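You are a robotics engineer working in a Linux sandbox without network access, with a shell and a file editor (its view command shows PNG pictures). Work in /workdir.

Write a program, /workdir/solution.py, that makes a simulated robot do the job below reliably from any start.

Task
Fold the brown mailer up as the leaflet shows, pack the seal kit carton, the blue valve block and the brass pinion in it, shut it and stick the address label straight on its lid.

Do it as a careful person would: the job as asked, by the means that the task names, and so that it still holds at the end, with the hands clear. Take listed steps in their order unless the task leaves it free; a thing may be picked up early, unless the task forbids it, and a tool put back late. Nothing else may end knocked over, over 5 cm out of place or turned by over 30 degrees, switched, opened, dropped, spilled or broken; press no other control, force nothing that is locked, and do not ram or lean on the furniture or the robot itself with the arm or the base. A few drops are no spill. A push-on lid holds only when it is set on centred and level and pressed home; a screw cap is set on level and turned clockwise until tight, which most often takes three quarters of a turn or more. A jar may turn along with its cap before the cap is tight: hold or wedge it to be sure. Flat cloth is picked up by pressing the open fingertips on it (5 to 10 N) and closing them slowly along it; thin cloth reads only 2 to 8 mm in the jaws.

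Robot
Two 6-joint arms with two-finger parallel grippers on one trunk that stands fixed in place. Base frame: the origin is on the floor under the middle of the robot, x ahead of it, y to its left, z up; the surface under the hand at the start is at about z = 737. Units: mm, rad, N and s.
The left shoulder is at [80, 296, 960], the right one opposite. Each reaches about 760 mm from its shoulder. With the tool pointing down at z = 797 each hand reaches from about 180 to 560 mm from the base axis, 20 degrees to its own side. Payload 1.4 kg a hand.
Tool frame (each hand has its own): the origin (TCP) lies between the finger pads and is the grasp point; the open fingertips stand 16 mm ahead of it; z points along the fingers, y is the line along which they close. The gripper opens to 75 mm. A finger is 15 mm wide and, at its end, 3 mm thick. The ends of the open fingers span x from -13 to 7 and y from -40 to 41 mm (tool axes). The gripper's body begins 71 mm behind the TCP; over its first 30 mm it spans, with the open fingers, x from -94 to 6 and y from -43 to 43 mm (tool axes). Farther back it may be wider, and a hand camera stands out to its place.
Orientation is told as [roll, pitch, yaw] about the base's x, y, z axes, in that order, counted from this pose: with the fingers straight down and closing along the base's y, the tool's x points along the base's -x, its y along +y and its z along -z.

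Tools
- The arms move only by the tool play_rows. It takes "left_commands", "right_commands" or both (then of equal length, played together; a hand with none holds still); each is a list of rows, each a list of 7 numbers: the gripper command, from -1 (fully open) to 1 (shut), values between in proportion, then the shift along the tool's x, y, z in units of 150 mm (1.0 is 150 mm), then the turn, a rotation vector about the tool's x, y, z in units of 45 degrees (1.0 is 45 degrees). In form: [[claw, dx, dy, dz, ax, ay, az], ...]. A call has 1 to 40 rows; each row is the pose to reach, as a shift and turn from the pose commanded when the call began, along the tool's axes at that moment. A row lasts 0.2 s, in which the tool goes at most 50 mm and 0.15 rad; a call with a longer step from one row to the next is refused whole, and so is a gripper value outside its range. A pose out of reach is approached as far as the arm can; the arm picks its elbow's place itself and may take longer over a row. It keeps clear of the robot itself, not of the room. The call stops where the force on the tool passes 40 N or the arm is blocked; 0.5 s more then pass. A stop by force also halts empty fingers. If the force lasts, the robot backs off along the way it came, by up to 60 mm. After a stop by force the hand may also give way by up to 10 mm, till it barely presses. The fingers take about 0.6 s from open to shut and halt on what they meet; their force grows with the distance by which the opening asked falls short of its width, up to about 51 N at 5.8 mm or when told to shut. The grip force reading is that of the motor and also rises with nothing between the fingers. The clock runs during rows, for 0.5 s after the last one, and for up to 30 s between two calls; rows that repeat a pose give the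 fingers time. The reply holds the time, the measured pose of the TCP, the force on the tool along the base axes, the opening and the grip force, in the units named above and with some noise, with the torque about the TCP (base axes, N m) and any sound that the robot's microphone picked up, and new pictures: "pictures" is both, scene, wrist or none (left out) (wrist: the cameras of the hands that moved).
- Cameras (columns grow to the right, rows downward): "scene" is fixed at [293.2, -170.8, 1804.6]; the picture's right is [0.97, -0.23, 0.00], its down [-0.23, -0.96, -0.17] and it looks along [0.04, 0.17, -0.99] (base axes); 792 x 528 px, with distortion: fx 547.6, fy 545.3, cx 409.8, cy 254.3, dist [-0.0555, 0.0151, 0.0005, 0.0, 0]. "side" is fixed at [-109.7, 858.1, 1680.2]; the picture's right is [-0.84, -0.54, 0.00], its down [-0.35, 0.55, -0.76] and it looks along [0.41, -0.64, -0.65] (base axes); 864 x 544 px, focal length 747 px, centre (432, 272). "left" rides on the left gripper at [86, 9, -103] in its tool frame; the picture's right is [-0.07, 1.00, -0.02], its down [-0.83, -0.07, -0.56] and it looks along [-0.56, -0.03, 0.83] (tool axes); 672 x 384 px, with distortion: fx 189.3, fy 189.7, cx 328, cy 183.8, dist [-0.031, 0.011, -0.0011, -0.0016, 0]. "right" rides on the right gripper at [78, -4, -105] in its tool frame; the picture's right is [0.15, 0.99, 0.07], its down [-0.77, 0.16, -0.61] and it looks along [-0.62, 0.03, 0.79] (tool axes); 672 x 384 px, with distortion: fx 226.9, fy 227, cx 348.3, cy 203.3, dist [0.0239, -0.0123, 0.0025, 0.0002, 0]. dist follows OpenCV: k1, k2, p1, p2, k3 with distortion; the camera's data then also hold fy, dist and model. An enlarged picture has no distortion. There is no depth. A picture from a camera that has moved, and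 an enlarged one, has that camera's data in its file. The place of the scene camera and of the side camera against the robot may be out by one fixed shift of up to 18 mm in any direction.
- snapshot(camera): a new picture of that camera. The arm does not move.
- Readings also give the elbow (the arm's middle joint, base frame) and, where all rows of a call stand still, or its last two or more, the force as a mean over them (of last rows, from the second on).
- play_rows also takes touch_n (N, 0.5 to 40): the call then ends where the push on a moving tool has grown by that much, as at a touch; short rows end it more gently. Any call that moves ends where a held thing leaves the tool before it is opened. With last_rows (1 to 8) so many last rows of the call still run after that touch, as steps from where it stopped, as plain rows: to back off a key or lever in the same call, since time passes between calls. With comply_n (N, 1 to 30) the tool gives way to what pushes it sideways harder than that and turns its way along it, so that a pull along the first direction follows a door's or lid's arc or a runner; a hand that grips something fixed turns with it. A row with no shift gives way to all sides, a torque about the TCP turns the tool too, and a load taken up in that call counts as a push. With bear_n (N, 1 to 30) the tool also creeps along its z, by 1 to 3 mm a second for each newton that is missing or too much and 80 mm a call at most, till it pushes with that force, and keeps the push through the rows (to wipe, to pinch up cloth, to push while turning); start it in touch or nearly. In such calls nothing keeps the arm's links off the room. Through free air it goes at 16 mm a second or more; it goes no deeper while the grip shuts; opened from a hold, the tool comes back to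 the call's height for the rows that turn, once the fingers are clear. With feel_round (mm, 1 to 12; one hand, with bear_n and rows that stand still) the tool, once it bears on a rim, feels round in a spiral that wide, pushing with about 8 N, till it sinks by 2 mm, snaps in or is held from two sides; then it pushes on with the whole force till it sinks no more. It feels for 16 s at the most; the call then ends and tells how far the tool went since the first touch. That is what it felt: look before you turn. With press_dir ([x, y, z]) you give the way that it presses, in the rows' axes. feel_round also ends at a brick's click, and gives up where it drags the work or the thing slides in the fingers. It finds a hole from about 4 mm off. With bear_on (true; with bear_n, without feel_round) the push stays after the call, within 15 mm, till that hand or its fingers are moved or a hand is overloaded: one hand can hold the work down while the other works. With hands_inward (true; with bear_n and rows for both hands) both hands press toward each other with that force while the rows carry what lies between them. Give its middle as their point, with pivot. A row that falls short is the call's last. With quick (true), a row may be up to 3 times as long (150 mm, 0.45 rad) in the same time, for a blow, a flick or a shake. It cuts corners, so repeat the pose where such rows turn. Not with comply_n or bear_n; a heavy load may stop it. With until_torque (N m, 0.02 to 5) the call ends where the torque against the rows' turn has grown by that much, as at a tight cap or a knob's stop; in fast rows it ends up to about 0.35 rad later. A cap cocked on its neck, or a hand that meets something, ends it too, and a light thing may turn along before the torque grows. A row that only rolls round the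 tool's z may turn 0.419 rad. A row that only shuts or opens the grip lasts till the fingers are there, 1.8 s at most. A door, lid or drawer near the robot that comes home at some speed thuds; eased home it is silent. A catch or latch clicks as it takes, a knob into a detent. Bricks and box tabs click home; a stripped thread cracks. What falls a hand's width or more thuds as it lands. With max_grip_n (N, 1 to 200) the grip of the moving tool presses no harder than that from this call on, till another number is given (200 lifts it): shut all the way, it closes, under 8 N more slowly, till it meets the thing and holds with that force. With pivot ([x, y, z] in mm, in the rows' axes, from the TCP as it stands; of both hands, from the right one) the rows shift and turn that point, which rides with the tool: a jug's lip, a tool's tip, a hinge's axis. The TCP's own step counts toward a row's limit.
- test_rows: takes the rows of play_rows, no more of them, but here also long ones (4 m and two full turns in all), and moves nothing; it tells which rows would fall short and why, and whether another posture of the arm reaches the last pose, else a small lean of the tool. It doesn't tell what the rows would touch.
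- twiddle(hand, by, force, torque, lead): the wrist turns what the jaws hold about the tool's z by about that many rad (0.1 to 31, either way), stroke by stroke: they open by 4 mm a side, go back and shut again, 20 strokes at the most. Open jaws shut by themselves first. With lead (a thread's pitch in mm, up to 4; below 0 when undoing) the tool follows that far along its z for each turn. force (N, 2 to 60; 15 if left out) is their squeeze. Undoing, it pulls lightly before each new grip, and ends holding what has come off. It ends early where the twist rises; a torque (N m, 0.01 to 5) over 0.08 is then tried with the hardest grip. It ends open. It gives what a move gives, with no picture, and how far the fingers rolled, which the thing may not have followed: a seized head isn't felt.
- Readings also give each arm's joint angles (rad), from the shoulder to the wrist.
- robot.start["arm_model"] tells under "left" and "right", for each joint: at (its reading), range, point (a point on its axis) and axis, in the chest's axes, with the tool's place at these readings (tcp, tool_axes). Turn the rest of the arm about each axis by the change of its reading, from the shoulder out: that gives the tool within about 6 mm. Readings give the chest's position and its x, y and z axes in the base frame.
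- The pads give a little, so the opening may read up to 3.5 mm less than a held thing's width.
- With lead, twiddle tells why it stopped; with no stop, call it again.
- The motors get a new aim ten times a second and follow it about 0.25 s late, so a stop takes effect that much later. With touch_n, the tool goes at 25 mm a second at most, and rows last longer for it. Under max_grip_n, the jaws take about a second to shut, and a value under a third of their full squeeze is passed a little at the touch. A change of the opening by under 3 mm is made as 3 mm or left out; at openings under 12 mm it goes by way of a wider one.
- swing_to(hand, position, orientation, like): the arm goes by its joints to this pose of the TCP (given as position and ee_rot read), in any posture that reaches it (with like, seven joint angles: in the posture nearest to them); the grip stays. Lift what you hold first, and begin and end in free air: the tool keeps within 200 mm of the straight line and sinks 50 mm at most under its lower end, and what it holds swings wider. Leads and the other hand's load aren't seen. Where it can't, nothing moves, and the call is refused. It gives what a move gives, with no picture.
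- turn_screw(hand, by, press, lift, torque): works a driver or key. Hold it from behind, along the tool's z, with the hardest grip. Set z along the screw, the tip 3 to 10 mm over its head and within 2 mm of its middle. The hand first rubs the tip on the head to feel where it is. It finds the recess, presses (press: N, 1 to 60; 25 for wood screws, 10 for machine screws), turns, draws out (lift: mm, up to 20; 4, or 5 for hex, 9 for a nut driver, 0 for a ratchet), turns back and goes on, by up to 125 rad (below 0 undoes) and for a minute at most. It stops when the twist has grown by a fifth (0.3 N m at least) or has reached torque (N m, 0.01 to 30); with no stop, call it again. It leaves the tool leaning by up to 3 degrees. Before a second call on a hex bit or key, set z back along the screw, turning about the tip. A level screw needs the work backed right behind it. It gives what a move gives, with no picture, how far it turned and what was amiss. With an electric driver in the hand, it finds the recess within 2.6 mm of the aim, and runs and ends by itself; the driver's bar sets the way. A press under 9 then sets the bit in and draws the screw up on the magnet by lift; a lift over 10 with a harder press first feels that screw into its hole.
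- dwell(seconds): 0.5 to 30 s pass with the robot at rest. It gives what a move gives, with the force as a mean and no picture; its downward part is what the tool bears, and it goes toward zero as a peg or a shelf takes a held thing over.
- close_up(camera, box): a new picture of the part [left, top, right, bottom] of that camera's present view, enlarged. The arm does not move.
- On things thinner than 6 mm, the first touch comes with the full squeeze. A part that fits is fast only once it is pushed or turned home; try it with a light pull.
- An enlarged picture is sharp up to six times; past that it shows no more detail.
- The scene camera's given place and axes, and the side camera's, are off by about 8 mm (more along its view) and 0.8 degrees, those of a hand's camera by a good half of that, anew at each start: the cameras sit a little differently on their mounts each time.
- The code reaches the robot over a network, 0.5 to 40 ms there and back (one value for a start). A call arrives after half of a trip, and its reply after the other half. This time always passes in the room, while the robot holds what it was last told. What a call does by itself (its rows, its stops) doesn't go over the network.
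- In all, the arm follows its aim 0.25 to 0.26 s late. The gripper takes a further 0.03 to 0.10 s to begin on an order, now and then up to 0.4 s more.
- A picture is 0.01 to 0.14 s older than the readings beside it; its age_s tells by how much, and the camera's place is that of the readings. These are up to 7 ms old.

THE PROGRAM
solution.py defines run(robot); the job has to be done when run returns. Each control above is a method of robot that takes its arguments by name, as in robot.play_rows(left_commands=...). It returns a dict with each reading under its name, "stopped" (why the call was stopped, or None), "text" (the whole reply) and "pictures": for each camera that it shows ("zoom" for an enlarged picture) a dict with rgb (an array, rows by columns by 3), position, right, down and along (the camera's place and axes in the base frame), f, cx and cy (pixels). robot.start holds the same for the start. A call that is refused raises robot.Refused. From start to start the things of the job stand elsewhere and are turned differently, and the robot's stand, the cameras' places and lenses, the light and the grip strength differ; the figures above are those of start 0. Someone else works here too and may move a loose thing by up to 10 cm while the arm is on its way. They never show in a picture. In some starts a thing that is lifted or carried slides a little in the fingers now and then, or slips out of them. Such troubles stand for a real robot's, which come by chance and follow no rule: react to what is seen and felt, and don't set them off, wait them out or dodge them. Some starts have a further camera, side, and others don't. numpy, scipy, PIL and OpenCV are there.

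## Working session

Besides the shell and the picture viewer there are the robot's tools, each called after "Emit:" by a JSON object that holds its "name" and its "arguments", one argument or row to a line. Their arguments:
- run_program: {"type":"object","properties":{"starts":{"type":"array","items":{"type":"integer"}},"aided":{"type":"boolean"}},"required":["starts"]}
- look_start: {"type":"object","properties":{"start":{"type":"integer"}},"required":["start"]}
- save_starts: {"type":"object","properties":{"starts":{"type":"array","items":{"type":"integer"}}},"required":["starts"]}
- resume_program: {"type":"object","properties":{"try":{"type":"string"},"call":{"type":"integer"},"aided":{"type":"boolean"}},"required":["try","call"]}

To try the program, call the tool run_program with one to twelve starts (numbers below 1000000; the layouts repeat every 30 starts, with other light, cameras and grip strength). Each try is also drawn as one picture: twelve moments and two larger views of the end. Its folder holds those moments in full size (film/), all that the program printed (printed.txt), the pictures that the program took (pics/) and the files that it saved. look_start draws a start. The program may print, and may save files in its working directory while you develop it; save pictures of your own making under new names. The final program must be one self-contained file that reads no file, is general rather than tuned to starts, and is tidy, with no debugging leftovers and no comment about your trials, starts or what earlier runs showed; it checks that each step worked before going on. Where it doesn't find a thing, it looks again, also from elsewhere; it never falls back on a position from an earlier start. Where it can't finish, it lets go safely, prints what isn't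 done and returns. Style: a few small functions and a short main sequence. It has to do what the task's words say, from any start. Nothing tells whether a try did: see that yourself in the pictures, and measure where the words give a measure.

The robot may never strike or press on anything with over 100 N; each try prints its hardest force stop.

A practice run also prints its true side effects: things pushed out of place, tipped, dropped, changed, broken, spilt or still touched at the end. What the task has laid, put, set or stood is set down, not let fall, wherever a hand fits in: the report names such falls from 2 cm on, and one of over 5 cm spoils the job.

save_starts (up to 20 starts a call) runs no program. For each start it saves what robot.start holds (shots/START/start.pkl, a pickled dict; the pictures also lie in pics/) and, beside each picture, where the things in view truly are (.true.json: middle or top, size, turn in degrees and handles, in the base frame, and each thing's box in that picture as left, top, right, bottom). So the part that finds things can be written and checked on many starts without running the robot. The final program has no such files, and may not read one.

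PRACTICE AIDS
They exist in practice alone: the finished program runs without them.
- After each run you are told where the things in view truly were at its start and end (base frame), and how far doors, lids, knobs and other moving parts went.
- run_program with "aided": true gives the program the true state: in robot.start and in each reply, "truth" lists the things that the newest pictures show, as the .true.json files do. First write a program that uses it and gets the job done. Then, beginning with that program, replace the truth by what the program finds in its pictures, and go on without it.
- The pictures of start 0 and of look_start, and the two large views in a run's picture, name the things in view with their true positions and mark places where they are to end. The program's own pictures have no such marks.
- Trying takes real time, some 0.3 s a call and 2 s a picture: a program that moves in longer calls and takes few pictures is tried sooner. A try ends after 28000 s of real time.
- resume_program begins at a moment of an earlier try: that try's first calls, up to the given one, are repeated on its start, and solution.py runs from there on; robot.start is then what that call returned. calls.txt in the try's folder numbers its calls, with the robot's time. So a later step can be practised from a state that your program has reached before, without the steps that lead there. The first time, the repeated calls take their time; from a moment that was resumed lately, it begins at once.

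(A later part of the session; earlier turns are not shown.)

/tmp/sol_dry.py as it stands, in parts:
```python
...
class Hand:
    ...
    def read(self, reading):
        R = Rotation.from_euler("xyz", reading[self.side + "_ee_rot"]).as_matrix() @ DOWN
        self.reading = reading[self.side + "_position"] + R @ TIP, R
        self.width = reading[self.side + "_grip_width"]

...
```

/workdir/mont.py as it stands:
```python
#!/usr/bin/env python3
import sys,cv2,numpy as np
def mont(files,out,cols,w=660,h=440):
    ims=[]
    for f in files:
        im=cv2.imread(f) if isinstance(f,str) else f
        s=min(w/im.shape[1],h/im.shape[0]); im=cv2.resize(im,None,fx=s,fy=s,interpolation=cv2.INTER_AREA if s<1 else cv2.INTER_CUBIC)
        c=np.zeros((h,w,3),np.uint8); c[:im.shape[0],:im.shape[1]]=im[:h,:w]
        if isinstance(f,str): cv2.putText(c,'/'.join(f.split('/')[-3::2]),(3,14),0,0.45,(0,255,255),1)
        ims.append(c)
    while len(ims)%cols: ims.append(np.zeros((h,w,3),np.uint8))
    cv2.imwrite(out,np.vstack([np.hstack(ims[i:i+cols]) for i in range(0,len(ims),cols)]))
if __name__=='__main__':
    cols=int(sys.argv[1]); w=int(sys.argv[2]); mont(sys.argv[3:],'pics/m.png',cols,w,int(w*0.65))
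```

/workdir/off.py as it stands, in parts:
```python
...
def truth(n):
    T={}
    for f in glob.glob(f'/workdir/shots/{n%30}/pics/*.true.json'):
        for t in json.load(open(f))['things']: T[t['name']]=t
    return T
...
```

```bash
cd /workdir && cat src/dev.py dry.py geo.py ed.py lg last off.py; ls exp runs | tail -60
```

```text
import time, json, pickle, base64, zlib
np.set_printoptions(precision=1, suppress=True, linewidth=200)
RETRUE = True; TRUTH = {}; LAST = {}; CAMS = {}; NPIC = [0]; CALLS = [0]; REPLY = [None]; SOUNDS = []
def log(*a):
    with open('log.txt', 'a') as f: print(*a, file=f)
def short(n): return ''.join(w[0] for w in n.replace('brown mailer ', '').split()).upper()
class Spy:
    def __init__(s, robot):
        s.robot, s.start, s.Refused = robot, robot.start, robot.Refused; s.see(robot.start)
    def see(s, r):
        TRUTH.update({t['name']: t for t in r.get('truth', [])})
        if 't' in r: REPLY[0] = r
        SOUNDS.extend(l for l in r.get('text', '').split('\n') if 'sound' in l.lower() or 'click' in l or 'thud' in l)
        return r
    def __getattr__(s, n):
        def call(**k):
            r = getattr(s.robot, n)(**k); CALLS[0] += 1
            return s.see(r)
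        return call
def true_box():
    m = TRUTH['brown mailer']
    return Mailer(m['centre'][0], m['centre'][1], m['centre'][2] - 1.5, m['yaw'] + 90)
def state(A, tag=''):
    if isinstance(A, Rehearsal): return
    m = TRUTH.get('brown mailer', {})
    loc = A.box.local if A.box else (lambda p: p)
    f = lambda v: ','.join(f'{x:.0f}' for x in v)
    items = {h.side[0]: f"({f(loc(h.at))} e {f(loc(h.p)-loc(h.at))} w{h.width:.0f} F{','.join(f'{x:.1f}' for x in (h.force@A.box.R if A.box else h.force))} N{np.linalg.norm(REPLY[0][h.side+'_ft_force']):.0f})" for h in A.hands}
    for h in A.hands:
        if np.abs(h.at - LAST.get(h.side, 0)).max() < 1.5 and np.abs(h.p - LAST.get(h.side + 'p', 0)).max() < .1: del items[h.side[0]]
        else: LAST[h.side] = h.at; LAST[h.side + 'p'] = h.p
    if m:
        now = np.r_[m['centre'], m['yaw'] + 90, m['tilt']]
        if np.abs(now - LAST.get('m', 0)).max() > 1.5: items['box'] = f(now); LAST['m'] = now
    for k in 'carton', 'block', 'pinion', 'label':
        if NAMES[k] in TRUTH:
            t = TRUTH[NAMES[k]]; now = np.r_[t['centre'], t['yaw'], t['tilt']]
            if np.abs(now - LAST.setdefault('@' + k, now)).max() > 1.5: p, h = gauge(now[:3], now[3]); items[k] = f(np.r_[loc(p), h - A.box.pose[3], now[4]]); LAST['@' + k] = now
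    items.update({short(n): round(t['now']) for n, t in sorted(TRUTH.items()) if 'now' in t and abs(t['now'] - LAST.get(short(n), 0)) > 1.5})
    log(f"[{tag}] {REPLY[0].get('t'):.0f}", ' '.join(f'{k}={v}' for k, v in items.items()), *SOUNDS); SOUNDS.clear()
    LAST.update(items)
def proj(c, P):
    d = np.atleast_2d(P) - c['position']; z = d @ c['along']
    return np.c_[c['cx'] + c['f'] * (d @ c['right']) / z, c['cy'] + c['f'] * (d @ c['down']) / z]
def shot(A, tag='', p=(0, 0, 60), size=260, cam='side'):
    if isinstance(A, Rehearsal): return
    p = A.box(p)
    if cam not in A.robot.start['pictures']: cam = 'scene'
    c = A.robot.start['pictures'][cam]; u = proj(c, p)[0]; r = size * c['f'] / ((p - c['position']) @ c['along']); H, W = c['rgb'].shape[:2]
    box = [int(max(0, u[0] - r)), int(max(0, u[1] - r * .63)), int(min(W, u[0] + r)), int(min(H, u[1] + r * .63))]
    rgb = A.robot.snapshot(camera=cam)['pictures'][cam]['rgb'] if cam in ('left', 'right') else A.robot.close_up(camera=cam, box=box)['pictures']['zoom']['rgb']
    save(rgb, tag)
def save(rgb, tag=''):
    im = np.ascontiguousarray(rgb[:, :, ::-1]); NPIC[0] += 1
    cv2.putText(im, tag, (5, 50), 0, 0.9, (0, 0, 255), 2)
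    cv2.imwrite(f's{NPIC[0]:02d}.jpg', im)
def overlay(view, thing, tag=''):
    im = view.data['rgb'].copy()
    for c, _ in thing.faces():
        P = np.vstack([np.linspace(a, b, 12) for a, b in zip(c, np.roll(c, -1, 0))])
        cv2.polylines(im, [(view.pixels(P) * 16).astype(np.int32)], True, (255, 0, 0), 1, cv2.LINE_AA, 4)
    save(im, tag)
def freeze(o):
    if isinstance(o, (Mailer, Label, Need)): return ('@' + type(o).__name__, o.__dict__)
    return {k: freeze(v) for k, v in o.items()} if isinstance(o, dict) else o
def thaw(o):
    if isinstance(o, tuple) and isinstance(o[0], str) and o[0][0] == '@':
        n = object.__new__(globals()[o[0][1:]]); n.__dict__.update(o[1]); return n
    return {k: thaw(v) for k, v in o.items()} if isinstance(o, dict) else o
NAMES = dict(mailer='brown mailer', label='address label', carton='seal kit carton', block='blue valve block', pinion='brass pinion')
GAUGE = []; NK = [0]
def gauge(p, h=0):
    if not GAUGE: return np.array(p, float), h
    T, E = Mailer(*GAUGE[0]), Mailer(*GAUGE[1]); return E(T.local(np.array(p))), h + E.pose[3] - T.pose[3]
def keep(A, *views):
    NK[0] += 1
    if 'DRY' not in globals(): pickle.dump(dict(views=[(v.data, v.hand and v.hand.side, v.reading) for v in views], err={h.side: h.error for h in A.hands}, se=A.scene_error, box=freeze(A.box), truth=TRUTH, gauge=GAUGE, parts=A.parts), open(f'k{NK[0]:02d}.pkl', 'wb'))
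def spotted(A, name, score, place, heading, n):
    t = TRUTH.get(NAMES[name]); e = ''
    if t: p, h = gauge(t['centre'], t['yaw']); e = f"err {(place - p)[:2]} {(heading - h + 45) % 90 - 45:.0f}"
    log(f'  {name} {score:.2f} n{n} {place[:2].round()} {heading:.0f} {e}')
def located(A, view, count, box):
    e = ''
    if TRUTH: T = true_box(); e = f"err {(box.pose - np.append(*gauge(T.pose[:3], T.pose[3])))[[0, 1, 3]]}"
    log(f'  loc k{NK[0]} {count:.2f} {box.pose[[0, 1, 3]].round()} {e}', *(f'{short(k)}={v[0]:.0f}' for k, v in box.fold.items() if v % 90))
    if count < .7: overlay(view, box, f'k{NK[0]}')
def calibrated(A, count, n):
    if TRUTH: GAUGE[:] = true_box().pose, A.box.pose.copy()
    log('  cal', count, n, A.box.pose, TRUTH and GAUGE[1] - GAUGE[0], A.scene_error, *(h.error[:6] for h in A.hands))
def checkpoint(A, name):
    cams = {k: dict(c, rgb=c['rgb'].shape) for k, c in A.robot.start['pictures'].items()}
    rest = freeze({k: v for k, v in A.__dict__.items() if k not in ('robot', 'hands', 'left', 'right', 'heard')})
    open(f'ck_{name}.pkl', 'wb').write(zlib.compress(pickle.dumps(dict(call=CALLS[0], hands=[h.__dict__ for h in A.hands], rest=rest, cams=cams, truth=TRUTH, gauge=GAUGE))))
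    log(f'== {name} call {CALLS[0]}')
def run(robot):
    import traceback
    robot = Spy(robot); A = Bench(robot); names = [n for n, _ in STAGES]; first = 0
    if RESUME:
        d = pickle.loads(zlib.decompress(base64.b64decode(RESUME[1]))); first = names.index(RESUME[0]); CALLS[0] = d['call']
        for h, s in zip(A.hands, d['hands']): h.__dict__.update(s)
        A.__dict__.update(thaw(d['rest'])); TRUTH.update(d['truth']); GAUGE[:] = d['gauge']
        robot.start = dict(robot.start, pictures={k: dict(c, rgb=np.zeros(c['rgb'], np.uint8)) for k, c in d['cams'].items()})
    try:
        for name, step in STAGES[first:]:
            checkpoint(A, name)
            if name == STOP: break
            step(A); state(A, name + ' done')
    except Exception as e:
        log('EXC', repr(e)[:300], [f'{f.name}:{f.lineno}' for f in traceback.extract_tb(e.__traceback__)][1:]); state(A, 'exc')
        log(*[l for l in REPLY[0]['text'].split('\n') if 'reach' in l]); shot(A, 'exc')
STAGES = [('survey', survey), ('setup', set_up), ('layout', lay_out)] + [(k, partial(carry_out, name=n)) for k, n in zip('front bend earL earR bearR bearL rollL rollR carton block pinion shut label'.split(), STEPS)] + [('end', lambda A: (A.park(), shot(A, 'end', (0, 0, 74), 150), shot(A, 'end', (0, 0, 74), 150, 'scene')))]
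def wrench(A, h, about):
    q = joints(h.sign, *h.reading); P, W = chain(h.sign, q)
    w = np.linalg.solve(np.c_[np.cross(W, h.reading[0] - P), W], (joints(h.sign, *h.aim) - q) * STIFFNESS)
    return w[:3] @ A.box.R, (w[3:] + np.cross(h.at - A.box(about), w[:3])) @ A.box.R
def tipshot(A, h, tag='', r=70):
    c = A.robot.snapshot(camera=h.side)['pictures'][h.side]; u = proj(c, h.reading[0])[0]
    save(A.robot.close_up(camera=h.side, box=[int(u[0] - r), int(u[1] - r * .6), int(u[0] + r), int(u[1] + r * .6)])['pictures']['zoom']['rgb'], tag)
"""Kinematic dry run of solution.py against a saved start (no physics): dry.py START [x y heading]"""
import sys,pickle,json,glob,os,runpy,traceback,numpy as np
exec(open('/workdir/geo.py').read())
SG={'left':1,'right':-1}
class Mock:
    class Refused(Exception): pass
    def __init__(s,n,box=None):
        s.start=pickle.load(open(f'/workdir/shots/{n}/start.pkl','rb'))
        s.start['truth']=sum([json.load(open(f))['things'] for f in sorted(glob.glob(f'/workdir/shots/{n}/pics/*.true.json'),key=lambda f:'scene' not in f)],[])
        if box: s.start['truth'][0]['centre'][:2]=box[:2]; s.start['truth'][0]['yaw']=box[2]-90
        s.pose={h:(np.array(s.start[h+'_position']),Rotation.from_euler('xyz',s.start[h+'_ee_rot']).as_matrix()@DOWN) for h in SG}
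        s.t=0; s.n=0; s.said={}; s.gap={h:75 for h in SG}; s.z=s.start['truth'][0]['centre'][2]
    def say(s,h,kind,v):
        key=(h,kind,' '.join(f'{f.name}:{f.lineno}' for f in traceback.extract_stack() if 'solution' in f.filename and f.name not in('go','move','work','call','run','swing','reach','play','<lambda>','<listcomp>','<dictcomp>','carry_out','make_room')))
        s.said[key]=min(v,s.said.get(key,99))
    def check(s,h):
        tip=lambda h:(SG[h],s.pose[h][0]+s.pose[h][1]@TIP,s.pose[h][1])
        l=leeway(*tip(h))
        if l<2:
            q=joints(*tip(h)); s.say(h,'far' if q[2]<26 else f'J{np.minimum(q-JOINT_RANGE[:,0],JOINT_RANGE[:,1]-q).argmin()+1}',l)
        a=arm(*tip(h),s.gap[h]); o='left' if h=='right' else 'right'
        if bodydist(a)<13: s.say(h,'BODY',bodydist(a))
        if np.linalg.norm(s.pose[h][0]-s.pose[o][0])<380:
            d=armdist(a,arm(*tip(o),s.gap[o]))
            if d<16: s.say('','ARMS',d)
    def reply(s):
        r=dict(s.start); r['t']=round(s.t,1); s.n+=1
        for h in SG:
            r[h+'_position']=s.pose[h][0].tolist(); r[h+'_ee_rot']=Rotation.from_matrix(s.pose[h][1]@DOWN).as_euler('xyz').tolist(); r[h+'_grip_width']=s.gap[h]
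        r['pictures']=dict(r['pictures'],zoom=r['pictures']['scene']); return r
    def swing_to(s,hand,position,orientation,**k):
        s.pose[hand]=(np.array(position),Rotation.from_euler('xyz',orientation).as_matrix()@DOWN); s.check(hand); s.t+=1.2; return s.reply()
    def play_rows(s,**k):
        p0=dict(s.pose); hs=[h for h in SG if h+'_commands' in k]
        for i in range(len(k[hs[0]+'_commands'])):
            for h in hs:
                r=np.array(k[h+'_commands'][i]); p,R=p0[h]; new=(p+R@r[1:4]*150,R@spin(r[4:]*45))
                if np.linalg.norm(new[0]-s.pose[h][0])>50: s.say(h,'step',0)
                if Rotation.from_matrix(new[1].T@s.pose[h][1]).magnitude()>.15: s.say(h,'turnstep',0)
                s.pose[h]=new; s.gap[h]=(1-r[0])*37.5
            for h in hs: s.check(h)
            s.t+=.2
        s.t+=.5; return s.reply()
    def __getattr__(s,n): return lambda **k: s.reply()
import tempfile; os.chdir(tempfile.mkdtemp())
G={}; exec(compile(open('/workdir/solution.py').read().replace(os.environ.get('OLD','@@'),os.environ.get('NEW','')),'solution.py','exec'),G)
box=[float(x) for x in sys.argv[2:5]] or list(G.get('WORK',[]))
m=Mock(int(sys.argv[1]),box)
def fakespot(view,pat,*a):
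    name=next((k for k,v in G['PATTERNS'].items() if v is pat),'mailer')
    if name in BENCH[0].parts: return (1,*BENCH[0].parts[name])
    t=G['TRUTH'][G['NAMES'][name]]; return 1,vec(*t['centre'][:2],m.z-1.5),(t['yaw']+90*(name in('mailer','label')))*(name!='pinion')
def fakemap(A):
    top=pickle.load(open('/workdir/tops.pkl','rb'))[int(sys.argv[1])%30]; T=G['TABLE']; full=np.zeros(top.shape,np.uint8)
    cv2.fillConvexPoly(full,cv2.convexHull(cv2.findNonZero(top.astype(np.uint8))),1)
    top=top|(full>0)&((T[...,0]<590)|(abs(T[...,1])>380)); A.free_top=5*(ndimage.distance_transform_edt(top)-ndimage.distance_transform_edt(~top))
_dn=G['draw_near']
def dn(A,name,b):
    old=G['seek']; G['seek']=lambda A,n:(A.left.p*LEVEL+(m.z-1.5)*Z,A.parts[n][1]); _dn(A,name,b); G['seek']=old; G['log']('drawn',name,A.parts[name])
G.update(RESUME=None,align=lambda *a,**k:9999,match_fingertips=lambda v:0,DRY=True,spot=fakespot,map_table=fakemap,holds=lambda *a:True,draw_near=dn,save=lambda *a:0,overlay=lambda *a:0,checkpoint=lambda *a:0)
G['Bench'].expect=G['Bench'].check_folds=lambda *a:0; G['Bench'].meets=lambda *a:True
_row=G['Hand'].row
def row(h,p,R,gap,force):
    low=arm(h.sign,p,R,gap,45)[:,2].min()-m.z
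    if low<19: m.say(h.side,'LOW',low)
    a=arm(h.sign,p,R,gap,45); h.dry=p,R
    for n,(c,nn) in zip(G['PANELS'],BENCH[0].box.faces() if BENCH[0].box else []):
        if c[:,2].max()>m.z+12 and os.environ.get('FACES'):
            near=a[((a>c.min(0)-12)&(a<c.max(0)+12)).all(1)]
            if len(near) and facedist(near,c,nn)<8: m.say(h.side,n,facedist(near,c,nn))
    return _row(h,p,R,gap,force)
BENCH=[]; _init=G['Bench'].__init__
def init(s,r): _init(s,r); BENCH.append(s)
G['Bench'].__init__=init
G['Hand'].at=property(lambda h:h.p)
G['Hand'].row=row
G['run'](m)
out={}
for k,v in m.said.items(): out.setdefault(k[:2],[]).append(f"{k[2].replace(' ','>')}={round(v)}")
for k,v in out.items(): print('!!',*k,*v[:8])
print('dry: t',round(m.t),'calls',m.n); os.system('grep -E "^(EXC|plan|aside|drawn)" log.txt | tr -s "\n " "; "; echo')
exec(open('/workdir/src/kin.py').read())
from scipy.spatial import cKDTree
def boxpts(lo,hi,s=6):
    g=[np.linspace(a,b,max(2,int((b-a)/s)+2)) for a,b in zip(lo,hi)]
    P=np.stack(np.meshgrid(*g,indexing='ij'),-1).reshape(-1,3)
    return P[(np.isclose(P,lo)|np.isclose(P,hi)).any(1)]
def cyl(a,b,r,s=8):
    w=unit(b-a); u=unit(np.cross(w,[.3,.5,.8])); v=np.cross(w,u); n=int(2*np.pi*r/s)
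    ring=np.array([np.cos(t)*u+np.sin(t)*v for t in np.arange(n)*2*np.pi/n])
    return np.vstack([a+(b-a)*t+r*ring for t in np.linspace(0,1,int(np.linalg.norm(b-a)/s)+2)]+[e+r*k*ring[::2] for e in (a,b) for k in (.3,.65)])
def fingers(gap,d0=0):
    P=[]
    for d in np.r_[0:30:3,30:83:4]:
        if d<d0: continue
        x0=np.interp(d,[0,50,60,68,82],[-7,-54,-70,-96,-96]); t=np.interp(d,[0,28,72,82],[2,7,26,26])
        for x in np.linspace(x0,6,int((6-x0)/5)+2):
            for y in ((0,t/2,t) if x in(x0,6) else (0,t)): P+=[[x,s*(gap/2+y),16-d] for s in(1,-1)]
    return np.array(P)
BODY=np.vstack([boxpts([-96,-44,-91],[6,44,-66]),boxpts([-96,-16,-112],[-74,16,-90]),cyl(vec(-44,0,-90),vec(-44,0,-196),30),
   cyl(vec(-14,0,-127),vec(80,0,-122),6,6),vec(94,0,-120)+boxpts([-12]*3,[12]*3)@spin(38*Y).T])
_f={}
def hand(p,R,gap,d0=0):
    g=round(gap),d0
    if g not in _f: _f[g]=np.vstack([fingers(*g),BODY])-TIP
    return p+_f[g]@R.T
def arm(s,p,R,gap=0,d0=0):
    q=joints(s,p,R)
    P,A=chain(s,q); j5=P[4]; j4=P[3]; f=unit(P[3]-P[2]); up=np.cross(f,A[1])
    return np.vstack([hand(p,R,gap,d0),cyl(j5+A[4]*25,j5+A[4]*94,34),cyl(j5+A[4]*58,j4+A[4]*40,26),cyl(j4-A[1]*36,j4+A[1]*36,32),cyl(j4,P[2]+up*55+f*40,33,12),cyl(P[2]-A[1]*48,P[2]+A[1]*48,38,12),cyl(P[1],P[2],36,14)])
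def armdist(a,b): return cKDTree(a).query(b,distance_upper_bound=60)[0].min()
def boxdist(a,lo,hi): return np.linalg.norm(np.maximum(0,np.maximum(np.array(lo)-a,a-np.array(hi))),axis=1).min()
def bodydist(a): return boxdist(a,[-100,-390,760],[143,390,853])
def facedist(a,corners,normal):
    e=np.roll(corners,-1,0)-corners; inw=unit(np.cross(normal,e)); inw*=np.sign(((corners.mean(0)-corners)*inw).sum(1))[:,None]
    out=np.maximum(0,-(a@inw.T-(corners*inw).sum(1)).min(1))
    return np.hypot(out,(a-corners[0])@normal).min()
def edit(name,*pairs):
    f=f'/workdir/src/{name}.py'; s=open(f).read()
    for a,b in zip(pairs[::2],pairs[1::2]):
        assert s.count(a)==1,(name,s.count(a),a); s=s.replace(a,b)
    open(f,'w').write(s)
def redef(name,*defs):
    """replace top-level functions/classes or methods by name"""
    import re
    f=f'/workdir/src/{name}.py'; s=open(f).read()
    for d in defs:
        d=d.strip('\n'); ind=re.match(' *',d)[0]; head=re.match(r' *(def|class) \w+',d)[0]
        m=re.search('^'+head+r'[(:].*\n(('+ind+r' +.*)?\n)*',s,re.M); assert m,head
        tail=m[0][len(m[0].rstrip('\n')):]; s=s[:m.start()]+d+tail+s[m.end():]
    open(f,'w').write(s)
#!/bin/bash
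# lg RUN_startN FROM TO [width]
echo "#### $1"; sed -n "/^== $2 /,/^== $3 /p" /workdir/runs/$1/log.txt | grep -v ' done\]' | sed 's/  */ /g; s/-0\.0/0/g; s/\[ /[/g' | cut -c1-${4:-170}
#!/bin/bash
# last [n runs] [cols] [width]
cd /workdir; rm -f pics/m.png; date; ds=$(ls -d runs/* | sort -V | tail -${1:-1}); for d in $ds; do echo "== $d"; cut -c1-300 $d/log.txt; done; f=$(find $ds -name 's[0-9]*.jpg' | sort -V); [ -n "$f" ] && ./mont.py ${2:-3} ${3:-520} $f; true
"""offline helpers"""
import pickle,glob,json,sys,os
for n in 'kin motion model vision bench find fold pack shut label'.split():
    if os.path.exists(f'/workdir/src/{n}.py'): exec(compile(open(f'/workdir/src/{n}.py').read(),n,'exec'))
np.set_printoptions(precision=1,suppress=True,linewidth=200)
log=print
def truth(n):
    T={}
    for f in glob.glob(f'/workdir/shots/{n%30}/pics/*.true.json'):
        for t in json.load(open(f))['things']: T[t['name']]=t
    return T
def scenes():
    for d in sorted(glob.glob('/workdir/runs/063*/d.pkl')):
        n=int(d.split('start')[1].split('/')[0]); yield f'p{n}',pickle.load(open(d,'rb'))['pic'],truth(n)
    for n in sorted(map(int,os.listdir("/workdir/shots"))): yield f's{n}',pickle.load(open(f'/workdir/shots/{n}/start.pkl','rb'))['pictures']['scene'],truth(n)
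def sheet(ims,cols,out='/workdir/pics/m.png'):
    ims=[np.nan_to_num(i).clip(0,255).astype(np.uint8) for i in ims]
    while len(ims)%cols: ims.append(0*ims[0])
    cv2.imwrite(out,np.vstack([np.hstack(ims[i:i+cols]) for i in range(0,len(ims),cols)])[:,:,::-1])
def kept(f):
    d=pickle.load(open(f,'rb')); vs=[]
    for data,side,reading in d['views']:
        h=None
        if side:
            h=object.__new__(Hand); h.side=side; h.sign=1 if side=='left' else -1; h.error=d['err'][side]; h.reading=reading
        vs.append(View(data,h.error if h else d['se'],h))
    b=object.__new__(Mailer); b.__dict__.update(d['box'][1]); d['box']=b; d['views']=vs
    return d
def gauged(d,name):
    t=d['truth'][name]; T,E=Mailer(*d['gauge'][0]),Mailer(*d['gauge'][1]); return E(T.local(np.array(t['centre']))),t['yaw']+E.pose[3]-T.pose[3]
027_start0
028_start0
029_start0
030_start0
031_start0
032_start0
033_start0
034_start0
035_start0
036_start0
037_start0
038_start0
039_start0
040_start0
041_start0
042_start0
043_start0
044_start0
045_start0
046_start0
047_start0
048_start0
049_start0
050_start0
051_start0
052_start0
053_start0
054_start0
055_start0
056_start0
057_start0
058_start0
059_start0
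060_start0
061_start0
062_start0
063_start30
063_start31
063_start32
063_start33
063_start34
063_start35
063_start36
063_start37
063_start38
063_start39
063_start40
063_start41
065_start0
065_start1
065_start18
065_start3
066_start1
067_start1
068_start0
068_start1
068_start18
068_start2
068_start24
068_start3
```

```bash
cd /workdir && ./lg 068_start3 shut label 200; ./lg 068_start0 shut label 200 | tail -42
```

```text
#### 068_start3
== shut call 343
[hold] 567 l=(46,68,207 e -3,-3,6 w2 F0,-0.6,-9.3 N10) L=7 TF=3
[20] 572 l=(43,69,207 e 0,-4,6 w2 F2.0,-1.6,-9.5 N11) r=(54,-144,160 e -1,1,1 w28 F-1.7,1.4,-0.2 N5) RIW=98 RLW=20 TF=1
[50] 573 r=(39,-129,158 e 3,-1,1 w49 F-0.2,2.7,-0.4 N5) RLW=53
[75] 574 r=(34,-110,160 e 2,-3,-1 w60 F0.5,2.6,-0.5 N4) RLW=78
[95] 575 l=(42,67,207 e 2,-2,6 w2 F0.4,-2.6,-9.3 N10) r=(35,-93,159 e 1,-3,-1 w60 F1.1,2.4,-0.3 N7) RLW=97
[120] 576 r=(37,-78,158 e 1,1,1 w50 F1.6,2.2,-0.3 N8) RLW=118
[145] 577 r=(41,-69,158 e 0,5,1 w31 F1.6,2.9,-0.7 N3) RLW=141
[165] 578 r=(46,-66,159 e 1,5,1 w15 F0.7,2.6,-0.5 N4) RLW=160
[pinch] 580 r=(48,-68,156 e 2,7,4 w7 F0.8,3.1,-9.9 N12) L=9 RLW=172
[left] 584 l=(29,229,199 e 1,1,1 w18 F0.1,0.2,0.4 N7)
[20] 588 l=(52,144,160 e 0,-1,1 w28 F-2.4,-0.8,-0.1 N1) LLW=20
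[50] 589 l=(39,129,158 e 3,1,1 w49 F-0.3,-2.3,-0.3 N11) LLW=53
[75] 590 l=(34,109,159 e 3,3,-1 w60 F0.3,-2.2,-0.3 N8) LLW=79
[95] 591 l=(35,93,160 e 1,3,-1 w60 F0.7,-2.0,-0.1 N3) LLW=98
[120] 592 l=(39,79,158 e -1,-1,0 w50 F1.5,-2.4,-0.3 N3) LLW=121
[145] 593 l=(41,69,158 e -0,-5,1 w31 F1.6,-3.0,-0.7 N7) box=424,9,733,0,0 pinion=-1,11,12,-152,0 LLW=140
[165] 594 l=(47,67,159 e -1,-6,1 w15 F0.1,-2.6,-0.6 N4) block=1,54,10,180,0 LLW=161
[pinch] 596 l=(50,68,156 e 0,-7,5 w7 F1.2,-3.3,-9.7 N11) LLW=172
[left] 600 l=(49,66,153 e 1,-5,8 w7 F0.6,-1.6,-8.7 N10) r=(29,-229,196 e 1,-1,4 w19 F-0.1,-1.0,1.0 N6) box=424,5,733,1,0 carton=5,-42,10,-179,0 block=-0,50,10,-179,0 pinion=-1,7,12,-152,0 RLW=103
[(32, 0)] 606 l=(23,66,143 e 1,-5,9 w7 F2.7,-1.9,-4.7 N5) r=(-22,23,228 e -4,1,2 w0 F-2.1,-0.3,-0.3 N8) L=29 TF=6
[(32, 12)] 607 l=(21,67,138 e 3,-6,14 w8 F4.2,-1.3,-3.9 N3) r=(-39,22,216 e 4,2,8 w0 F-3.4,-0.5,-1.6 N10) box=427,5,733,0,0 carton=8,-42,10,-179,0 block=4,50,10,-180,0 pinion=3,7,12,-152,0 L=35 TF=10
[(32, 25)] 608 l=(20,67,135 e 4,-6,16 w9 F3.9,-1.1,-3.3 N5) r=(-47,21,207 e 4,3,7 w0 F-3.0,-0.2,-3.4 N7) block=5,50,10,180,0 L=38 TF=14
[(32, 40)] 609 r=(-45,22,201 e -5,2,2 w0 F-2.7,0.2,-4.9 N7) box=429,5,733,0,0 TF=20
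[(32, 55)] 610 r=(-38,24,194 e -14,0,-5 w0 F-2.0,0.4,-6.2 N10) TF=23
[(32, 70)] 611 l=(18,65,135 e 6,-4,16 w8 F-1.1,0.5,-3.0 N4) r=(-26,26,190 e -26,-2,-14 w0 F-1.4,0.4,-6.7 N8) TF=18
[(32, 85)] 612 r=(-14,27,184 e -34,-3,-21 w0 F-1.5,-0.1,-5.9 N6) TF=10
[(32, 100)] 612 r=(-9,26,179 e -33,-2,-28 w0 F1.7,1.6,-7.3 N8) TF=12
[(32, 112)] 613 r=(-2,26,174 e -32,-2,-31 w0 F3.1,1.5,-6.8 N6) box=427,4,733,0,0 L=36 TF=16
[(44, 112)] 614 l=(7,65,128 e 2,-4,13 w7 F-4.3,-0.6,-0.6 N5) r=(-14,28,160 e -32,-4,-39 w0 F4.8,3.2,-8.8 N10) box=429,6,733,2,0 carton=11,-41,10,-178,0 block=5,51,10,-179,0 L=45 TF=13
[(54, 112)] 615 l=(1,67,119 e -2,-6,11 w6 F-5.3,-1.3,0.0 N6) r=(-21,29,145 e -32,-5,-44 w0 F7.2,4.7,-10.5 N13) box=432,8,733,3,0 carton=15,-38,10,-177,0 block=7,54,10,-177,0 pinion=7,11,12,-150,0 L=54
[(60, 112)] 616 l=(-9,65,113 e 2,-4,9 w6 F-4.8,-1.3,-0.3 N3) r=(-19,33,130 e -35,-9,-42 w0 F2.8,1.6,-6.0 N5) box=426,6,733,3,0 carton=8,-41,10,-177,0 block=1,52,10,-178,0 pinion=1,9,12,-150,0 L=58 TF=
[(66, 112)] 617 l=(-17,62,107 e 6,-1,7 w6 F-3.2,-1.6,-0.9 N4) r=(-18,35,117 e -38,-11,-42 w0 F1.9,1.3,-4.6 N4) box=420,3,733,2,0 carton=-0,-43,10,-178,0 block=-6,49,10,-179,0 pinion=-7,6,12,-151,0 L=6
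[(66, 85)] 618 r=(-36,38,123 e -42,-14,-40 w0 F-5.7,-0.1,-2.9 N5) box=417,1,733,1,0 carton=-3,-45,10,-179,0 block=-8,48,10,-179,0 pinion=-9,5,12,-152,0
[top] 621 r=(-30,-2,120 e -4,2,-7 w0 F0.7,1.4,-7.9 N8)
[(-6, 61, 14)] 623 l=(-17,61,102 e 2,0,3 w13 F0,0.2,0.2 N3) r=(-33,-2,116 e -1,2,-3 w0 F0.4,0.8,-6.6 N5) box=417,-1,733,1,0 carton=-3,-47,10,-179,0 block=-8,46,10,-180,0 pinion=-9,3,12,-152,0 LLW=170 
[(-8, 80, 20)] 624 l=(-19,78,98 e 3,2,4 w20 F-1.0,2.5,1.0 N4) LLW=144
[(-10, 100, 24)] 625 l=(-18,99,100 e 1,1,1 w23 F-0.5,1.3,0.6 N4) r=(-34,-2,114 e -0,2,-1 w0 F0.2,0.5,-5.7 N5) LLW=103
[(-10, 140, 26)] 627 l=(-18,139,99 e 1,1,2 w26 F-0.9,1.5,0.5 N3) L=68
[(70, 3)] 630 l=(29,228,203 e 1,2,-3 w26 F-0.4,0.6,-0.1 N2) r=(-36,-3,107 e 2,3,6 w0 F-0.5,-0.4,-1.0 N2) L=72
[(78, 4)] 630 r=(-39,-4,96 e 1,4,3 w0 F-0.3,-0.1,-3.3 N3) L=78
[(86, 5)] 631 r=(-43,-5,78 e 3,5,6 w0 F-0.1,0.0,-3.6 N5) L=88
[(90, 8)] 632 r=(-43,-6,77 e 3,6,-1 w0 F0.9,1.4,-10.2 N11) TF=6
[(90, 15)] 633 TF=4
[(90, 22)] 634 r=(-46,-11,73 e 6,11,3 w0 F0.3,0.7,-23.5 N22)
 loc k34 0.46 [414. 0. 1.] err [-1.1 0.6 0.1]
 loc k35 0.60 [414. -1. 1.] err [-1. -0.3 0.2]
 stray 3100
EXC Failed('a flap has not stayed folded') ['carry_out:1377', 'check_folds:588', 'expect:630']
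[exc] 643 l=(-402,551,226 e -1,-2,1 w26 F-0.3,0,0.9 N1) r=(-425,-530,224 e -1,0,3 w0 F0.1,-0.2,2.3 N5) L=54

[120] 510 r=(39,-79,158 e -1,1,0 w50 F1.0,2.2,-0.3 N3) RLW=121
[145] 511 r=(41,-69,158 e 0,5,1 w30 F1.7,3.1,-0.5 N4) RLW=141
[165] 512 r=(47,-66,159 e 0,5,1 w12 F0.8,2.7,-0.4 N5) BW=91 RLW=164
[pinch] 514 r=(47,-67,156 e 3,6,5 w6 F1.2,2.9,-9.8 N11) RLW=172 TF=0
[left] 518 l=(30,230,200 e -0,0,0 w18 F-0.6,0.4,0.5 N8)
[20] 522 l=(54,145,161 e -1,-2,0 w27 F-2.3,-1.5,-0.4 N1) LLW=21
[50] 523 l=(39,129,158 e 3,1,1 w49 F-0.4,-2.4,-0.5 N6) LLW=56
[75] 524 l=(34,110,158 e 3,2,0 w59 F1.1,-2.8,-0.9 N7) LLW=79
[95] 525 l=(34,93,159 e 2,3,-0 w60 F0.9,-1.9,-0.3 N4) LLW=98
[120] 526 l=(38,78,157 e -0,-1,1 w50 F1.7,-2.2,-0.3 N3) LLW=119
[145] 527 l=(44,66,158 e -3,-2,1 w30 F-0.4,-0.4,0.3 N2) LLW=146
[165] 528 l=(49,66,159 e -2,-5,1 w15 F-0.2,-2.0,-0.1 N4) box=414,4,739,0,0 carton=3,-39,12,1,0 block=4,52,10,-2,0 pinion=5,4,10,33,0 LLW=162
[pinch] 530 l=(51,67,157 e -1,-6,4 w7 F-0.2,-2.3,-9.6 N10) LLW=172
[left] 534 l=(50,64,157 e 0,-3,4 w6 F-0.3,-0.9,-9.1 N10) r=(30,-229,195 e -0,-1,5 w19 F-0.8,-1.5,1.4 N6) box=415,-1,739,2,0 carton=5,-44,12,3,0 block=3,47,10,-0,0 pinion=5,-2,10,34,0 L=10 RLW=103
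[(32, 0)] 540 l=(26,64,148 e -2,-3,3 w6 F1.6,-0.8,-5.2 N5) r=(-19,25,230 e -6,-1,-1 w0 F-2.9,-0.6,-0.5 N7) L=27 TF=8
[(32, 12)] 541 l=(24,64,146 e 0,-3,5 w6 F3.7,-0.9,-5.3 N3) r=(-32,24,221 e -3,0,2 w0 F-4.4,-0.4,-2.5 N7) L=30 TF=15
[(32, 25)] 542 r=(-41,23,210 e -2,1,4 w0 F-3.9,-0.3,-3.5 N9) box=417,-2,739,2,0 TF=28
[(32, 40)] 542 l=(22,64,145 e 3,-3,6 w6 F2.2,-0.7,-5.0 N5) r=(-47,23,197 e -2,1,5 w0 F-2.7,-0.6,-3.6 N11) TF=44
[(32, 55)] 543 r=(-48,23,186 e -4,1,4 w0 F-1.4,-0.2,-4.2 N5) TF=58
[(32, 70)] 544 l=(19,62,145 e 5,-1,7 w6 F-0.7,-0.1,-4.5 N8) r=(-46,21,174 e -6,3,2 w0 F0.2,-0.1,-4.5 N10) L=32 TF=73
[(32, 85)] 545 r=(-41,21,162 e -7,3,1 w0 F1.8,0.4,-4.5 N4) TF=88
[(32, 100)] 546 r=(-33,21,153 e -8,3,-2 w0 F2.8,0.8,-4.0 N4) TF=103
[(32, 112)] 546 r=(-26,20,149 e -8,4,-5 w0 F4.7,1.3,-4.7 N3) carton=7,-45,12,3,0 pinion=7,-3,10,35,0 TF=114
[(44, 112)] 547 l=(8,62,136 e 2,-1,5 w6 F-3.7,-0.7,-1.6 N6) r=(-36,20,130 e -10,4,-9 w0 F5.4,2.5,-4.7 N5) box=420,-1,739,4,0 carton=10,-45,12,5,0 block=5,47,10,2,0 pinion=9,-1,10,36,0 L=41
[(54, 112)] 548 l=(-2,63,126 e 1,-2,4 w6 F-4.0,-1.9,-0.3 N5) r=(-44,23,107 e -9,1,-7 w0 F4.6,0.9,-2.2 N4) box=421,1,739,5,0 carton=12,-43,12,6,0 block=5,49,10,3,0 pinion=9,1,10,38,0 L=50
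[(60, 112)] 549 l=(-8,64,118 e 1,-3,4 w6 F-4.3,-2.0,-0.7 N7) r=(-46,22,97 e -8,2,-9 w0 F5.9,1.4,-3.3 N3) L=56
[(66, 112)] 550 l=(-12,63,110 e 1,-2,4 w6 F-4.7,-1.0,-0.1 N8) r=(-48,22,85 e -7,2,-9 w0 F6.6,2.1,-3.9 N5) L=62
[(66, 85)] 551 l=(-10,64,110 e -1,-3,4 w6 F-0.4,-0.7,-0.8 N3) r=(-75,23,84 e -3,1,-1 w0 F-0.3,0,0.1 N3) carton=14,-42,12,6,0 pinion=11,1,10,38,0 TF=105
[top] 554 r=(-22,6,125 e -12,-6,-11 w0 F-0.7,0.6,-7.0 N6)
[(-6, 61, 14)] 556 l=(-15,62,104 e -0,-1,1 w12 F-0.7,-0.3,0.1 N3) r=(-25,3,120 e -9,-3,-6 w0 F-0.9,0.2,-5.6 N6) LLW=169 L=65
[(-8, 80, 20)] 557 l=(-19,78,100 e 3,2,3 w20 F0.3,1.1,1.1 N4) r=(-27,2,117 e -7,-2,-4 w0 F-0.8,0.1,-5.2 N5) box=419,3,739,6,0 carton=11,-41,12,7,0 block=2,51,10,4,0 pinion=8,3,10,39,0 LLW=148
[(-10, 100, 24)] 558 l=(-17,99,99 e 0,1,2 w23 F-1.0,1.5,0.4 N2) LLW=104 L=67
[(-10, 140, 26)] 560 l=(-18,139,98 e 1,1,3 w26 F-1.7,2.3,0.6 N3)
[(70, 3)] 562 l=(25,226,203 e 5,4,-3 w26 F-1.0,1.3,0.3 N4)
[(78, 4)] 563 r=(-36,-2,96 e -2,2,3 w0 F-0.9,-0.3,-2.4 N2) L=79 TF=99
[(86, 5)] 564 r=(-43,-7,78 e 3,7,6 w0 F-0.3,0.1,-3.4 N2) L=88 TF=91
[(90, 8)] 565 r=(-47,-10,71 e 6,10,5 w0 F0.6,1.2,-8.3 N8) L=91 TF=89
[(90, 15)] 566 r=(-47,-12,70 e 7,12,7 w0 F0.4,1.2,-15.0 N14)
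[(90, 22)] 566 r=(-50,-13,68 e 9,13,9 w0 F0.2,1.1,-21.6 N20)
 loc k31 0.94 [428. 3. 6.] err [-0.2 0.8 0.4]
 stray 0
== label call 371
```

```bash
cd /workdir && ./lg 068_start18 survey bend 220; ./lg 068_start24 survey bend 220; ./lg 068_start2 survey bend 220; ls runs/068_start3
```

```text
#### 068_start18
== survey call 0
 mailer 0.91 n1 [460. -144.] 76 err [-11.4 16.4] 0
 cal 4242 13 [470.5 -158. 740.1 76.4] [-0.5 2. 2.6 0.4] [12.1 -20.5 -4.7 0.3 0.1 0.3] [-0.9 0.2 0.7 1.4 2.4 -0.9] [0.4 0.1 0.3 -2.3 -0.4 2.7]
 label 0.56 n1 [444. -497.] -42 err [-0.3 1.9] -0
 label 1.00 n0 [444. -497.] -42 err [-0.8 2.5] -0
 carton 0.65 n1 [480. 260.] 50 err [-0.3 -1.6] 1
 block 0.78 n1 [343. 196.] 165 err [0.8 -0.7] 2
 pinion 0.77 n1 [586. 262.] 30 err [0.7 -3.3] -39
== setup call 38
plan 7 [380. -20. 740.1 -5. ] [8.2 20.6 31.9 27. 25.3 10.3 8. ]
plan 5 [420. 0. 740.1 0. ] [21.6 36.6 42.7 35.2 12.8]
plan 1 [430. 60. 740.1 20. ] [8.1]
 block 0.81 n-1 [344. 196.] 163 err [1.3 -1.2] -0
[grip] 57 l=(314,206,4 e -0,1,-2 w31 F0.0,0.1,-1.1 N1) r=(-482,368,219 e 0,-1,1 w75 F0,0,0.7 N1)
aside block [420. 400. 740.1] 15.524110996754258
[down] 62 l=(530,179,5 e 1,2,-4 w31 F-0.1,0,-1.7 N2) block=530,184,8,-61,0
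 carton 0.66 n-1 [481. 256.] 48 err [0.2 -4.6] -1
[grip] 73 l=(405,86,4 e -0,1,-2 w45 F0.1,-0.2,-0.7 N1)
aside carton [510. 400. 740.1] 12.528807709151511
[down] 77 l=(551,92,5 e 0,1,-4 w45 F0.6,-1.0,-2.2 N2) carton=554,95,8,-64,0
== layout call 56
 loc k4 0.91 [470. -158. 76.] err [-0.1 0. -0. ]
[drag] 91 l=(204,48,0 e 2,-11,1 w0 F1.0,-3.5,-9.1 N10) r=(-74,82,2 e 4,11,0 w0 F1.3,3.7,-6.1 N9) box=435,-104,739,46,0
 loc k5 0.04 [421. -84. 26.] err [-13.1 17.7 -20.6]
 loc k6 0.89 [434. -103. 46.] err [-0.1 -0.9 -0.4]
[drag] 109 l=(135,179,-1 e 4,-2,1 w0 F2.8,-0.3,-7.3 N11) r=(-77,-11,2 e -5,10,-0 w0 F-1.8,3.4,-6.3 N8) box=390,-40,739,8,0
 loc k7 0.90 [388. -39. 8.] err [0.1 -0.1 -0.4]
[drag] 123 l=(30,155,-1 e 7,0,-0 w0 F2.9,1.0,-7.9 N10) r=(-10,-128,-0 e -17,6,-0 w0 F-3.4,2.1,-8.1 N10) box=387,-28,739,2,0
 loc k8 0.90 [386. -27. 2.] err [0.2 -0.6 -0.1]
[drag] 136 l=(18,147,-0 e 6,-0,-0 w0 F2.8,0.2,-8.0 N9) r=(2,-139,-0 e -15,3,-1 w0 F-3.3,1.6,-8.6 N10) box=386,-26,739,1,0
 loc k9 0.94 [384. -24. 1.] err [0.8 -0.8 0.1]
[drag] 150 l=(15,144,-1 e 7,1,-0 w0 F3.0,0.3,-7.7 N9) r=(7,-140,-0 e -14,3,-1 w0 F-3.8,1.1,-7.9 N11)
 loc k10 0.92 [384. -24. 0.] err [0.4 -0.3 -0.3]
 cal 4065 15 [385.3 -24.1 738.7 0.1] [0.3 0.9 1.2 0.1] [12. -18.6 -7.3 0.2 0. 0.3] [-1. 0.5 0.5 1.4 2.4 -1. ] [0.4 0.2 0.1 -2.5 -0.4 2.8]
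== front call 132
[drag] 191 l=(14,145,-0 e 5,0,-0 w0 F2.8,0.0,-7.9 N13) r=(5,-142,1 e -13,3,-1 w0 F-3.7,0.9,-8.2 N10) box=384,-24,739,0,0
 loc k12 0.92 [385. -24. -0.] err [0.3 -0.5 -0.5]
[drag] 205 l=(13,145,-0 e 5,-0,-0 w0 F2.8,0,-8.0 N10) r=(7,-141,0 e -13,3,-1 w0 F-3.5,1.2,-8.6 N11)
 loc k13 0.93 [384. -23. -1.] err [0.6 -0.3 0.3]
[drag] 218 l=(13,146,-0 e 5,0,-0 w0 F2.6,0.2,-7.7 N10) r=(8,-142,0 e -11,3,-0 w0 F-3.5,1.0,-8.1 N10)
 loc k14 0.92 [384. -23. -1.] err [0.2 -0.1 0.1]
[drag] 232 l=(13,144,-0 e 5,0,0 w0 F3.1,0.1,-8.1 N12) r=(7,-142,0 e -11,2,-1 w0 F-3.3,1.1,-8.6 N12)
 loc k15 0.91 [383. -23. -1.] err [-0.2 -0. 0. ]
[drag] 245 l=(12,144,-0 e 5,-0,0 w0 F2.9,0.1,-8.0 N9) r=(8,-142,0 e -11,1,-1 w0 F-3.5,0.7,-8.0 N11)
 loc k16 0.92 [383. -23. -1.] err [0.6 -0. -0. ]
[hold] 256 l=(-392,559,221 e -0,-3,1 w0 F-0.2,-0.2,0.2 N2) r=(-26,-59,2 e 1,4,1 w59 F-0.4,0.9,-18.9 N18) box=382,-24,739,-1,0
[edge] 261 l=(-92,128,3 e -3,4,-2 w70 F0.1,-6.6,-3.7 N5) r=(-26,-57,3 e 1,2,0 w59 F-0.3,5.0,-18.8 N17)
[lift] 262 l=(-93,115,39 e -2,-3,3 w70 F-0.4,-6.6,-0.7 N7) LFE=37
[rel] 264 l=(-100,163,49 e 0,2,1 w70 F0.1,0.2,1.4 N6) r=(-26,-60,2 e 1,5,1 w59 F-0.4,0.7,-18.7 N20) LFE=13
EXC Failed('a pose was out of reach') ['carry_out:1376', 'raise_front:864', 'work:604', 'play:228', 'note:207']
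[exc] 266 l=(-108,183,40 e 0,0,0 w24 F0.0,0.0,0.0 N4) r=(-26,-60,2 e 0,0,0 w59 F0.0,0.0,0.0 N19)
left hand out of reach, approached as far as the arm can: row 7 (row 7: the arm would meet the robot's body; short by 5.0 mm and 0.07 rad)
#### 068_start24
== survey call 0
 mailer 0.88 n1 [439. 52.] 76 err [10.8 -11.4] 1
 cal 3594 13 [427.5 67.7 745.2 75.4] [-0.5 4.7 4.7 0.4] [13.6 9.7 -1. 0.4 1.1 0.1] [-0.5 0.1 0.7 1. 1.3 -1. ] [0.6 0.3 0.4 0.7 1.5 2.6]
 label 0.69 n1 [347. -261.] -3 err [6.2 3.6] 3
 label 1.00 n0 [347. -263.] -4 err [6. 2.2] 1
 carton 0.54 n1 [243. 508.] 7 err [-1.7 -3.1] -2
 block 0.78 n1 [423. 522.] 168 err [-3.7 -5.2] -2
 pinion 0.73 n1 [280. 396.] 50 err [-0.9 -4.3] -38
== setup call 38
plan 1 [340. 80. 745.2 -20. ] [9.9]
plan 1 [340. 80. 745.2 0. ] [1.5]
plan 2 [330. 100. 745.2 0. ] [7.5 7.6]
plan 2 [320. 100. 745.2 10. ] [10. 11.3]
plan 1 [380. 60. 745.2 -25. ] [0.6]
plan 4 [420. 160. 745.2 5. ] [19.4 33.8 38.3 15.1]
plan 2 [420. 20. 745.2 5. ] [9.5 12.1]
 pinion 0.69 n-1 [285. 396.] 30 err [4.6 -5.3] 32
 pinion 0.60 n-1 [286. 395.] 29 err [5.1 -5.8] 31
[grip] 57 l=(281,220,2 e -0,0,0 w34 F0.1,0.2,0.2 N2) r=(-694,259,216 e -2,1,-1 w75 F-0.2,0.3,-0.7 N2)
aside pinion [440. 430. 745.2] 18.88608736970929
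[down] 63 l=(354,80,2 e -1,-0,-1 w34 F-0.1,-0.6,-0.9 N4) pinion=358,83,8,-57,0
== layout call 50
 loc k4 0.80 [428. 68. 75.] err [0.2 0.2 0. ]
[drag] 77 l=(132,28,-4 e 1,-20,-0 w0 F-1.2,-3.9,-8.6 N10) r=(-148,41,-3 e 3,24,0 w0 F0.8,5.7,-5.5 N9) box=432,57,742,60,0
 loc k5 0.07 [360. 88. 29.] err [-71.6 26.1 -31.2]
 loc k6 0.76 [431. 63. 60.] err [-0.1 1.1 0. ]
EXC Failed('a pose was out of reach') ['lay_out:1367', 'make_room:783', 'drag:802', 'move:218', 'play:228', 'note:207']
[exc] 94 l=(120,75,-4 e 0,0,0 w0 F0.0,0.0,0.0 N14) r=(-153,6,-3 e 0,0,0 w0 F0.0,0.0,0.0 N9) box=417,59,742,49,0
right hand out of reach, approached as far as the arm can: row 19 (row 19: the arm would meet the robot's body; short by 10.0 mm and 0.0 rad)
#### 068_start2
== survey call 0
 mailer 0.80 n1 [332. 15.] -12 err [-7.4 5.8] 0
 cal 3768 13 [357.2 4.9 746.5 -11.6] [18.2 -4.1 3. 0.4] [48.1 -31.7 -2.9 1.2 1. 0.4] [-0. 0.4 0.6 -0.2 -0.7 2. ] [-0. 0.3 0.4 -4.5 0.3 2.4]
 label 0.53 n1 [387. -451.] 32 err [-1.9 6.1] 3
 label 1.00 n0 [387. -452.] 30 err [-1.9 4.4] 0
 carton 0.55 n1 [346. 338.] 132 err [2.9 -0.8] -2
 block 0.82 n1 [526. 266.] 14 err [3.3 -0.7] -2
 pinion 0.66 n1 [226. 246.] 27 err [2.6 0.6] 14
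== setup call 38
plan 6 [350. 0. 746.5 -15. ] [7.3 6.1 7.3 7. 7.3 7.3]
plan 1 [360. -20. 746.5 -10. ] [0.7]
plan 5 [400. 0. 746.5 0. ] [11.4 34.3 37.2 34.7 12. ]
plan 1 [420. 60. 746.5 20. ] [7.2]
 pinion 0.59 n-1 [226. 248.] 30 err [2.1 2.6] 17
EXC Failed('a pose was out of reach') ['set_up:1362', 'clear_parts:1143', 'set_aside:1122', 'pick:1066', 'go:238', 'move:218', 'play:228', 'note:207']
[exc] 53 l=(-176,212,49 e 0,0,0 w59 F0.0,0.0,0.0 N2) r=(-239,-606,213 e 0,0,0 w75 F0.0,0.0,0.0 N2) pinion=-126,234,8,114,0
left hand out of reach, approached as far as the arm can: row 2 (row 2: the arm would meet the robot's body; short by 21.0 mm and 0.017 rad)
calls.txt
ck_bearL.pkl
ck_bearR.pkl
ck_bend.pkl
ck_block.pkl
ck_carton.pkl
ck_earL.pkl
ck_earR.pkl
ck_front.pkl
ck_layout.pkl
ck_pinion.pkl
ck_rollL.pkl
ck_rollR.pkl
ck_setup.pkl
ck_shut.pkl
ck_survey.pkl
film
film.png
k01.pkl
k02.pkl
k03.pkl
k04.pkl
k05.pkl
k06.pkl
k07.pkl
k08.pkl
k09.pkl
k10.pkl
k11.pkl
k12.pkl
k13.pkl
k14.pkl
k15.pkl
k16.pkl
k17.pkl
k18.pkl
k19.pkl
k20.pkl
k21.pkl
k22.pkl
k23.pkl
k24.pkl
k25.pkl
k26.pkl
k27.pkl
k28.pkl
k29.pkl
k30.pkl
k31.pkl
k32.pkl
k33.pkl
k34.pkl
k35.pkl
log.txt
pics
printed.txt
s01.jpg
s02.jpg
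s03.jpg
s04.jpg
s05.jpg
s06.jpg
s07.jpg
s08.jpg
s09.jpg
s10.jpg
s11.jpg
s12.jpg
solution.py
```

```bash
cd /workdir && ls runs/068_start24/*.jpg runs/068_start2/*.jpg && ./mont.py 2 760 runs/068_start24/s0[1-3].jpg runs/068_start2/s01.jpg; python3 - <<'E'
exec(open('/workdir/off.py').read())
for n in range(30):
    T=truth(n); m=T['brown mailer']
    print(n, np.round(m['centre'][:2]), round(m['yaw']+90), {k:(np.round(t.get('centre',t.get('top'))).astype(int).tolist(), round(t.get('yaw',0))) for k,t in T.items() if 'mailer' not in k and k not in('seal kit carton','blue valve block','brass pinion','address label') and 'feeder' not in k})
E
```

```text
runs/068_start2/s01.jpg
runs/068_start2/s02.jpg
runs/068_start24/s01.jpg
runs/068_start24/s02.jpg
runs/068_start24/s03.jpg
0 [382.  15.] -6 {}
1 [401. -76.] 14 {}
2 [339.   9.] -12 {}
3 [394.  -4.] -13 {}
4 [ 427. -113.] -22 {}
5 [429. -20.] -25 {}
6 [317.  80.] -24 {}
7 [370. -35.] -10 {}
8 [347. 216.] 4 {}
9 [391. 168.] 6 {}
10 [453. -72.] 42 {}
11 [410.  33.] -17 {}
12 [384.  35.] -14 {}
13 [393. 132.] -2 {}
14 [363.  14.] 19 {}
15 [370.  93.] 1 {}
16 [252. 132.] 17 {}
17 [334. -25.] 14 {}
18 [ 471. -160.] 76 {}
19 [264. -83.] -6 {}
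20 [ 414. -131.] -13 {}
21 [265. 191.] -21 {}
22 [347. -32.] 16 {}
23 [398.  85.] 16 {}
24 [428.  63.] 75 {}
25 [455.  52.] 37 {}
26 [433. -78.] -30 {}
27 [ 357. -125.] -18 {}
28 [322. -18.] -36 {}
29 [ 333. -107.] -10 {}
```

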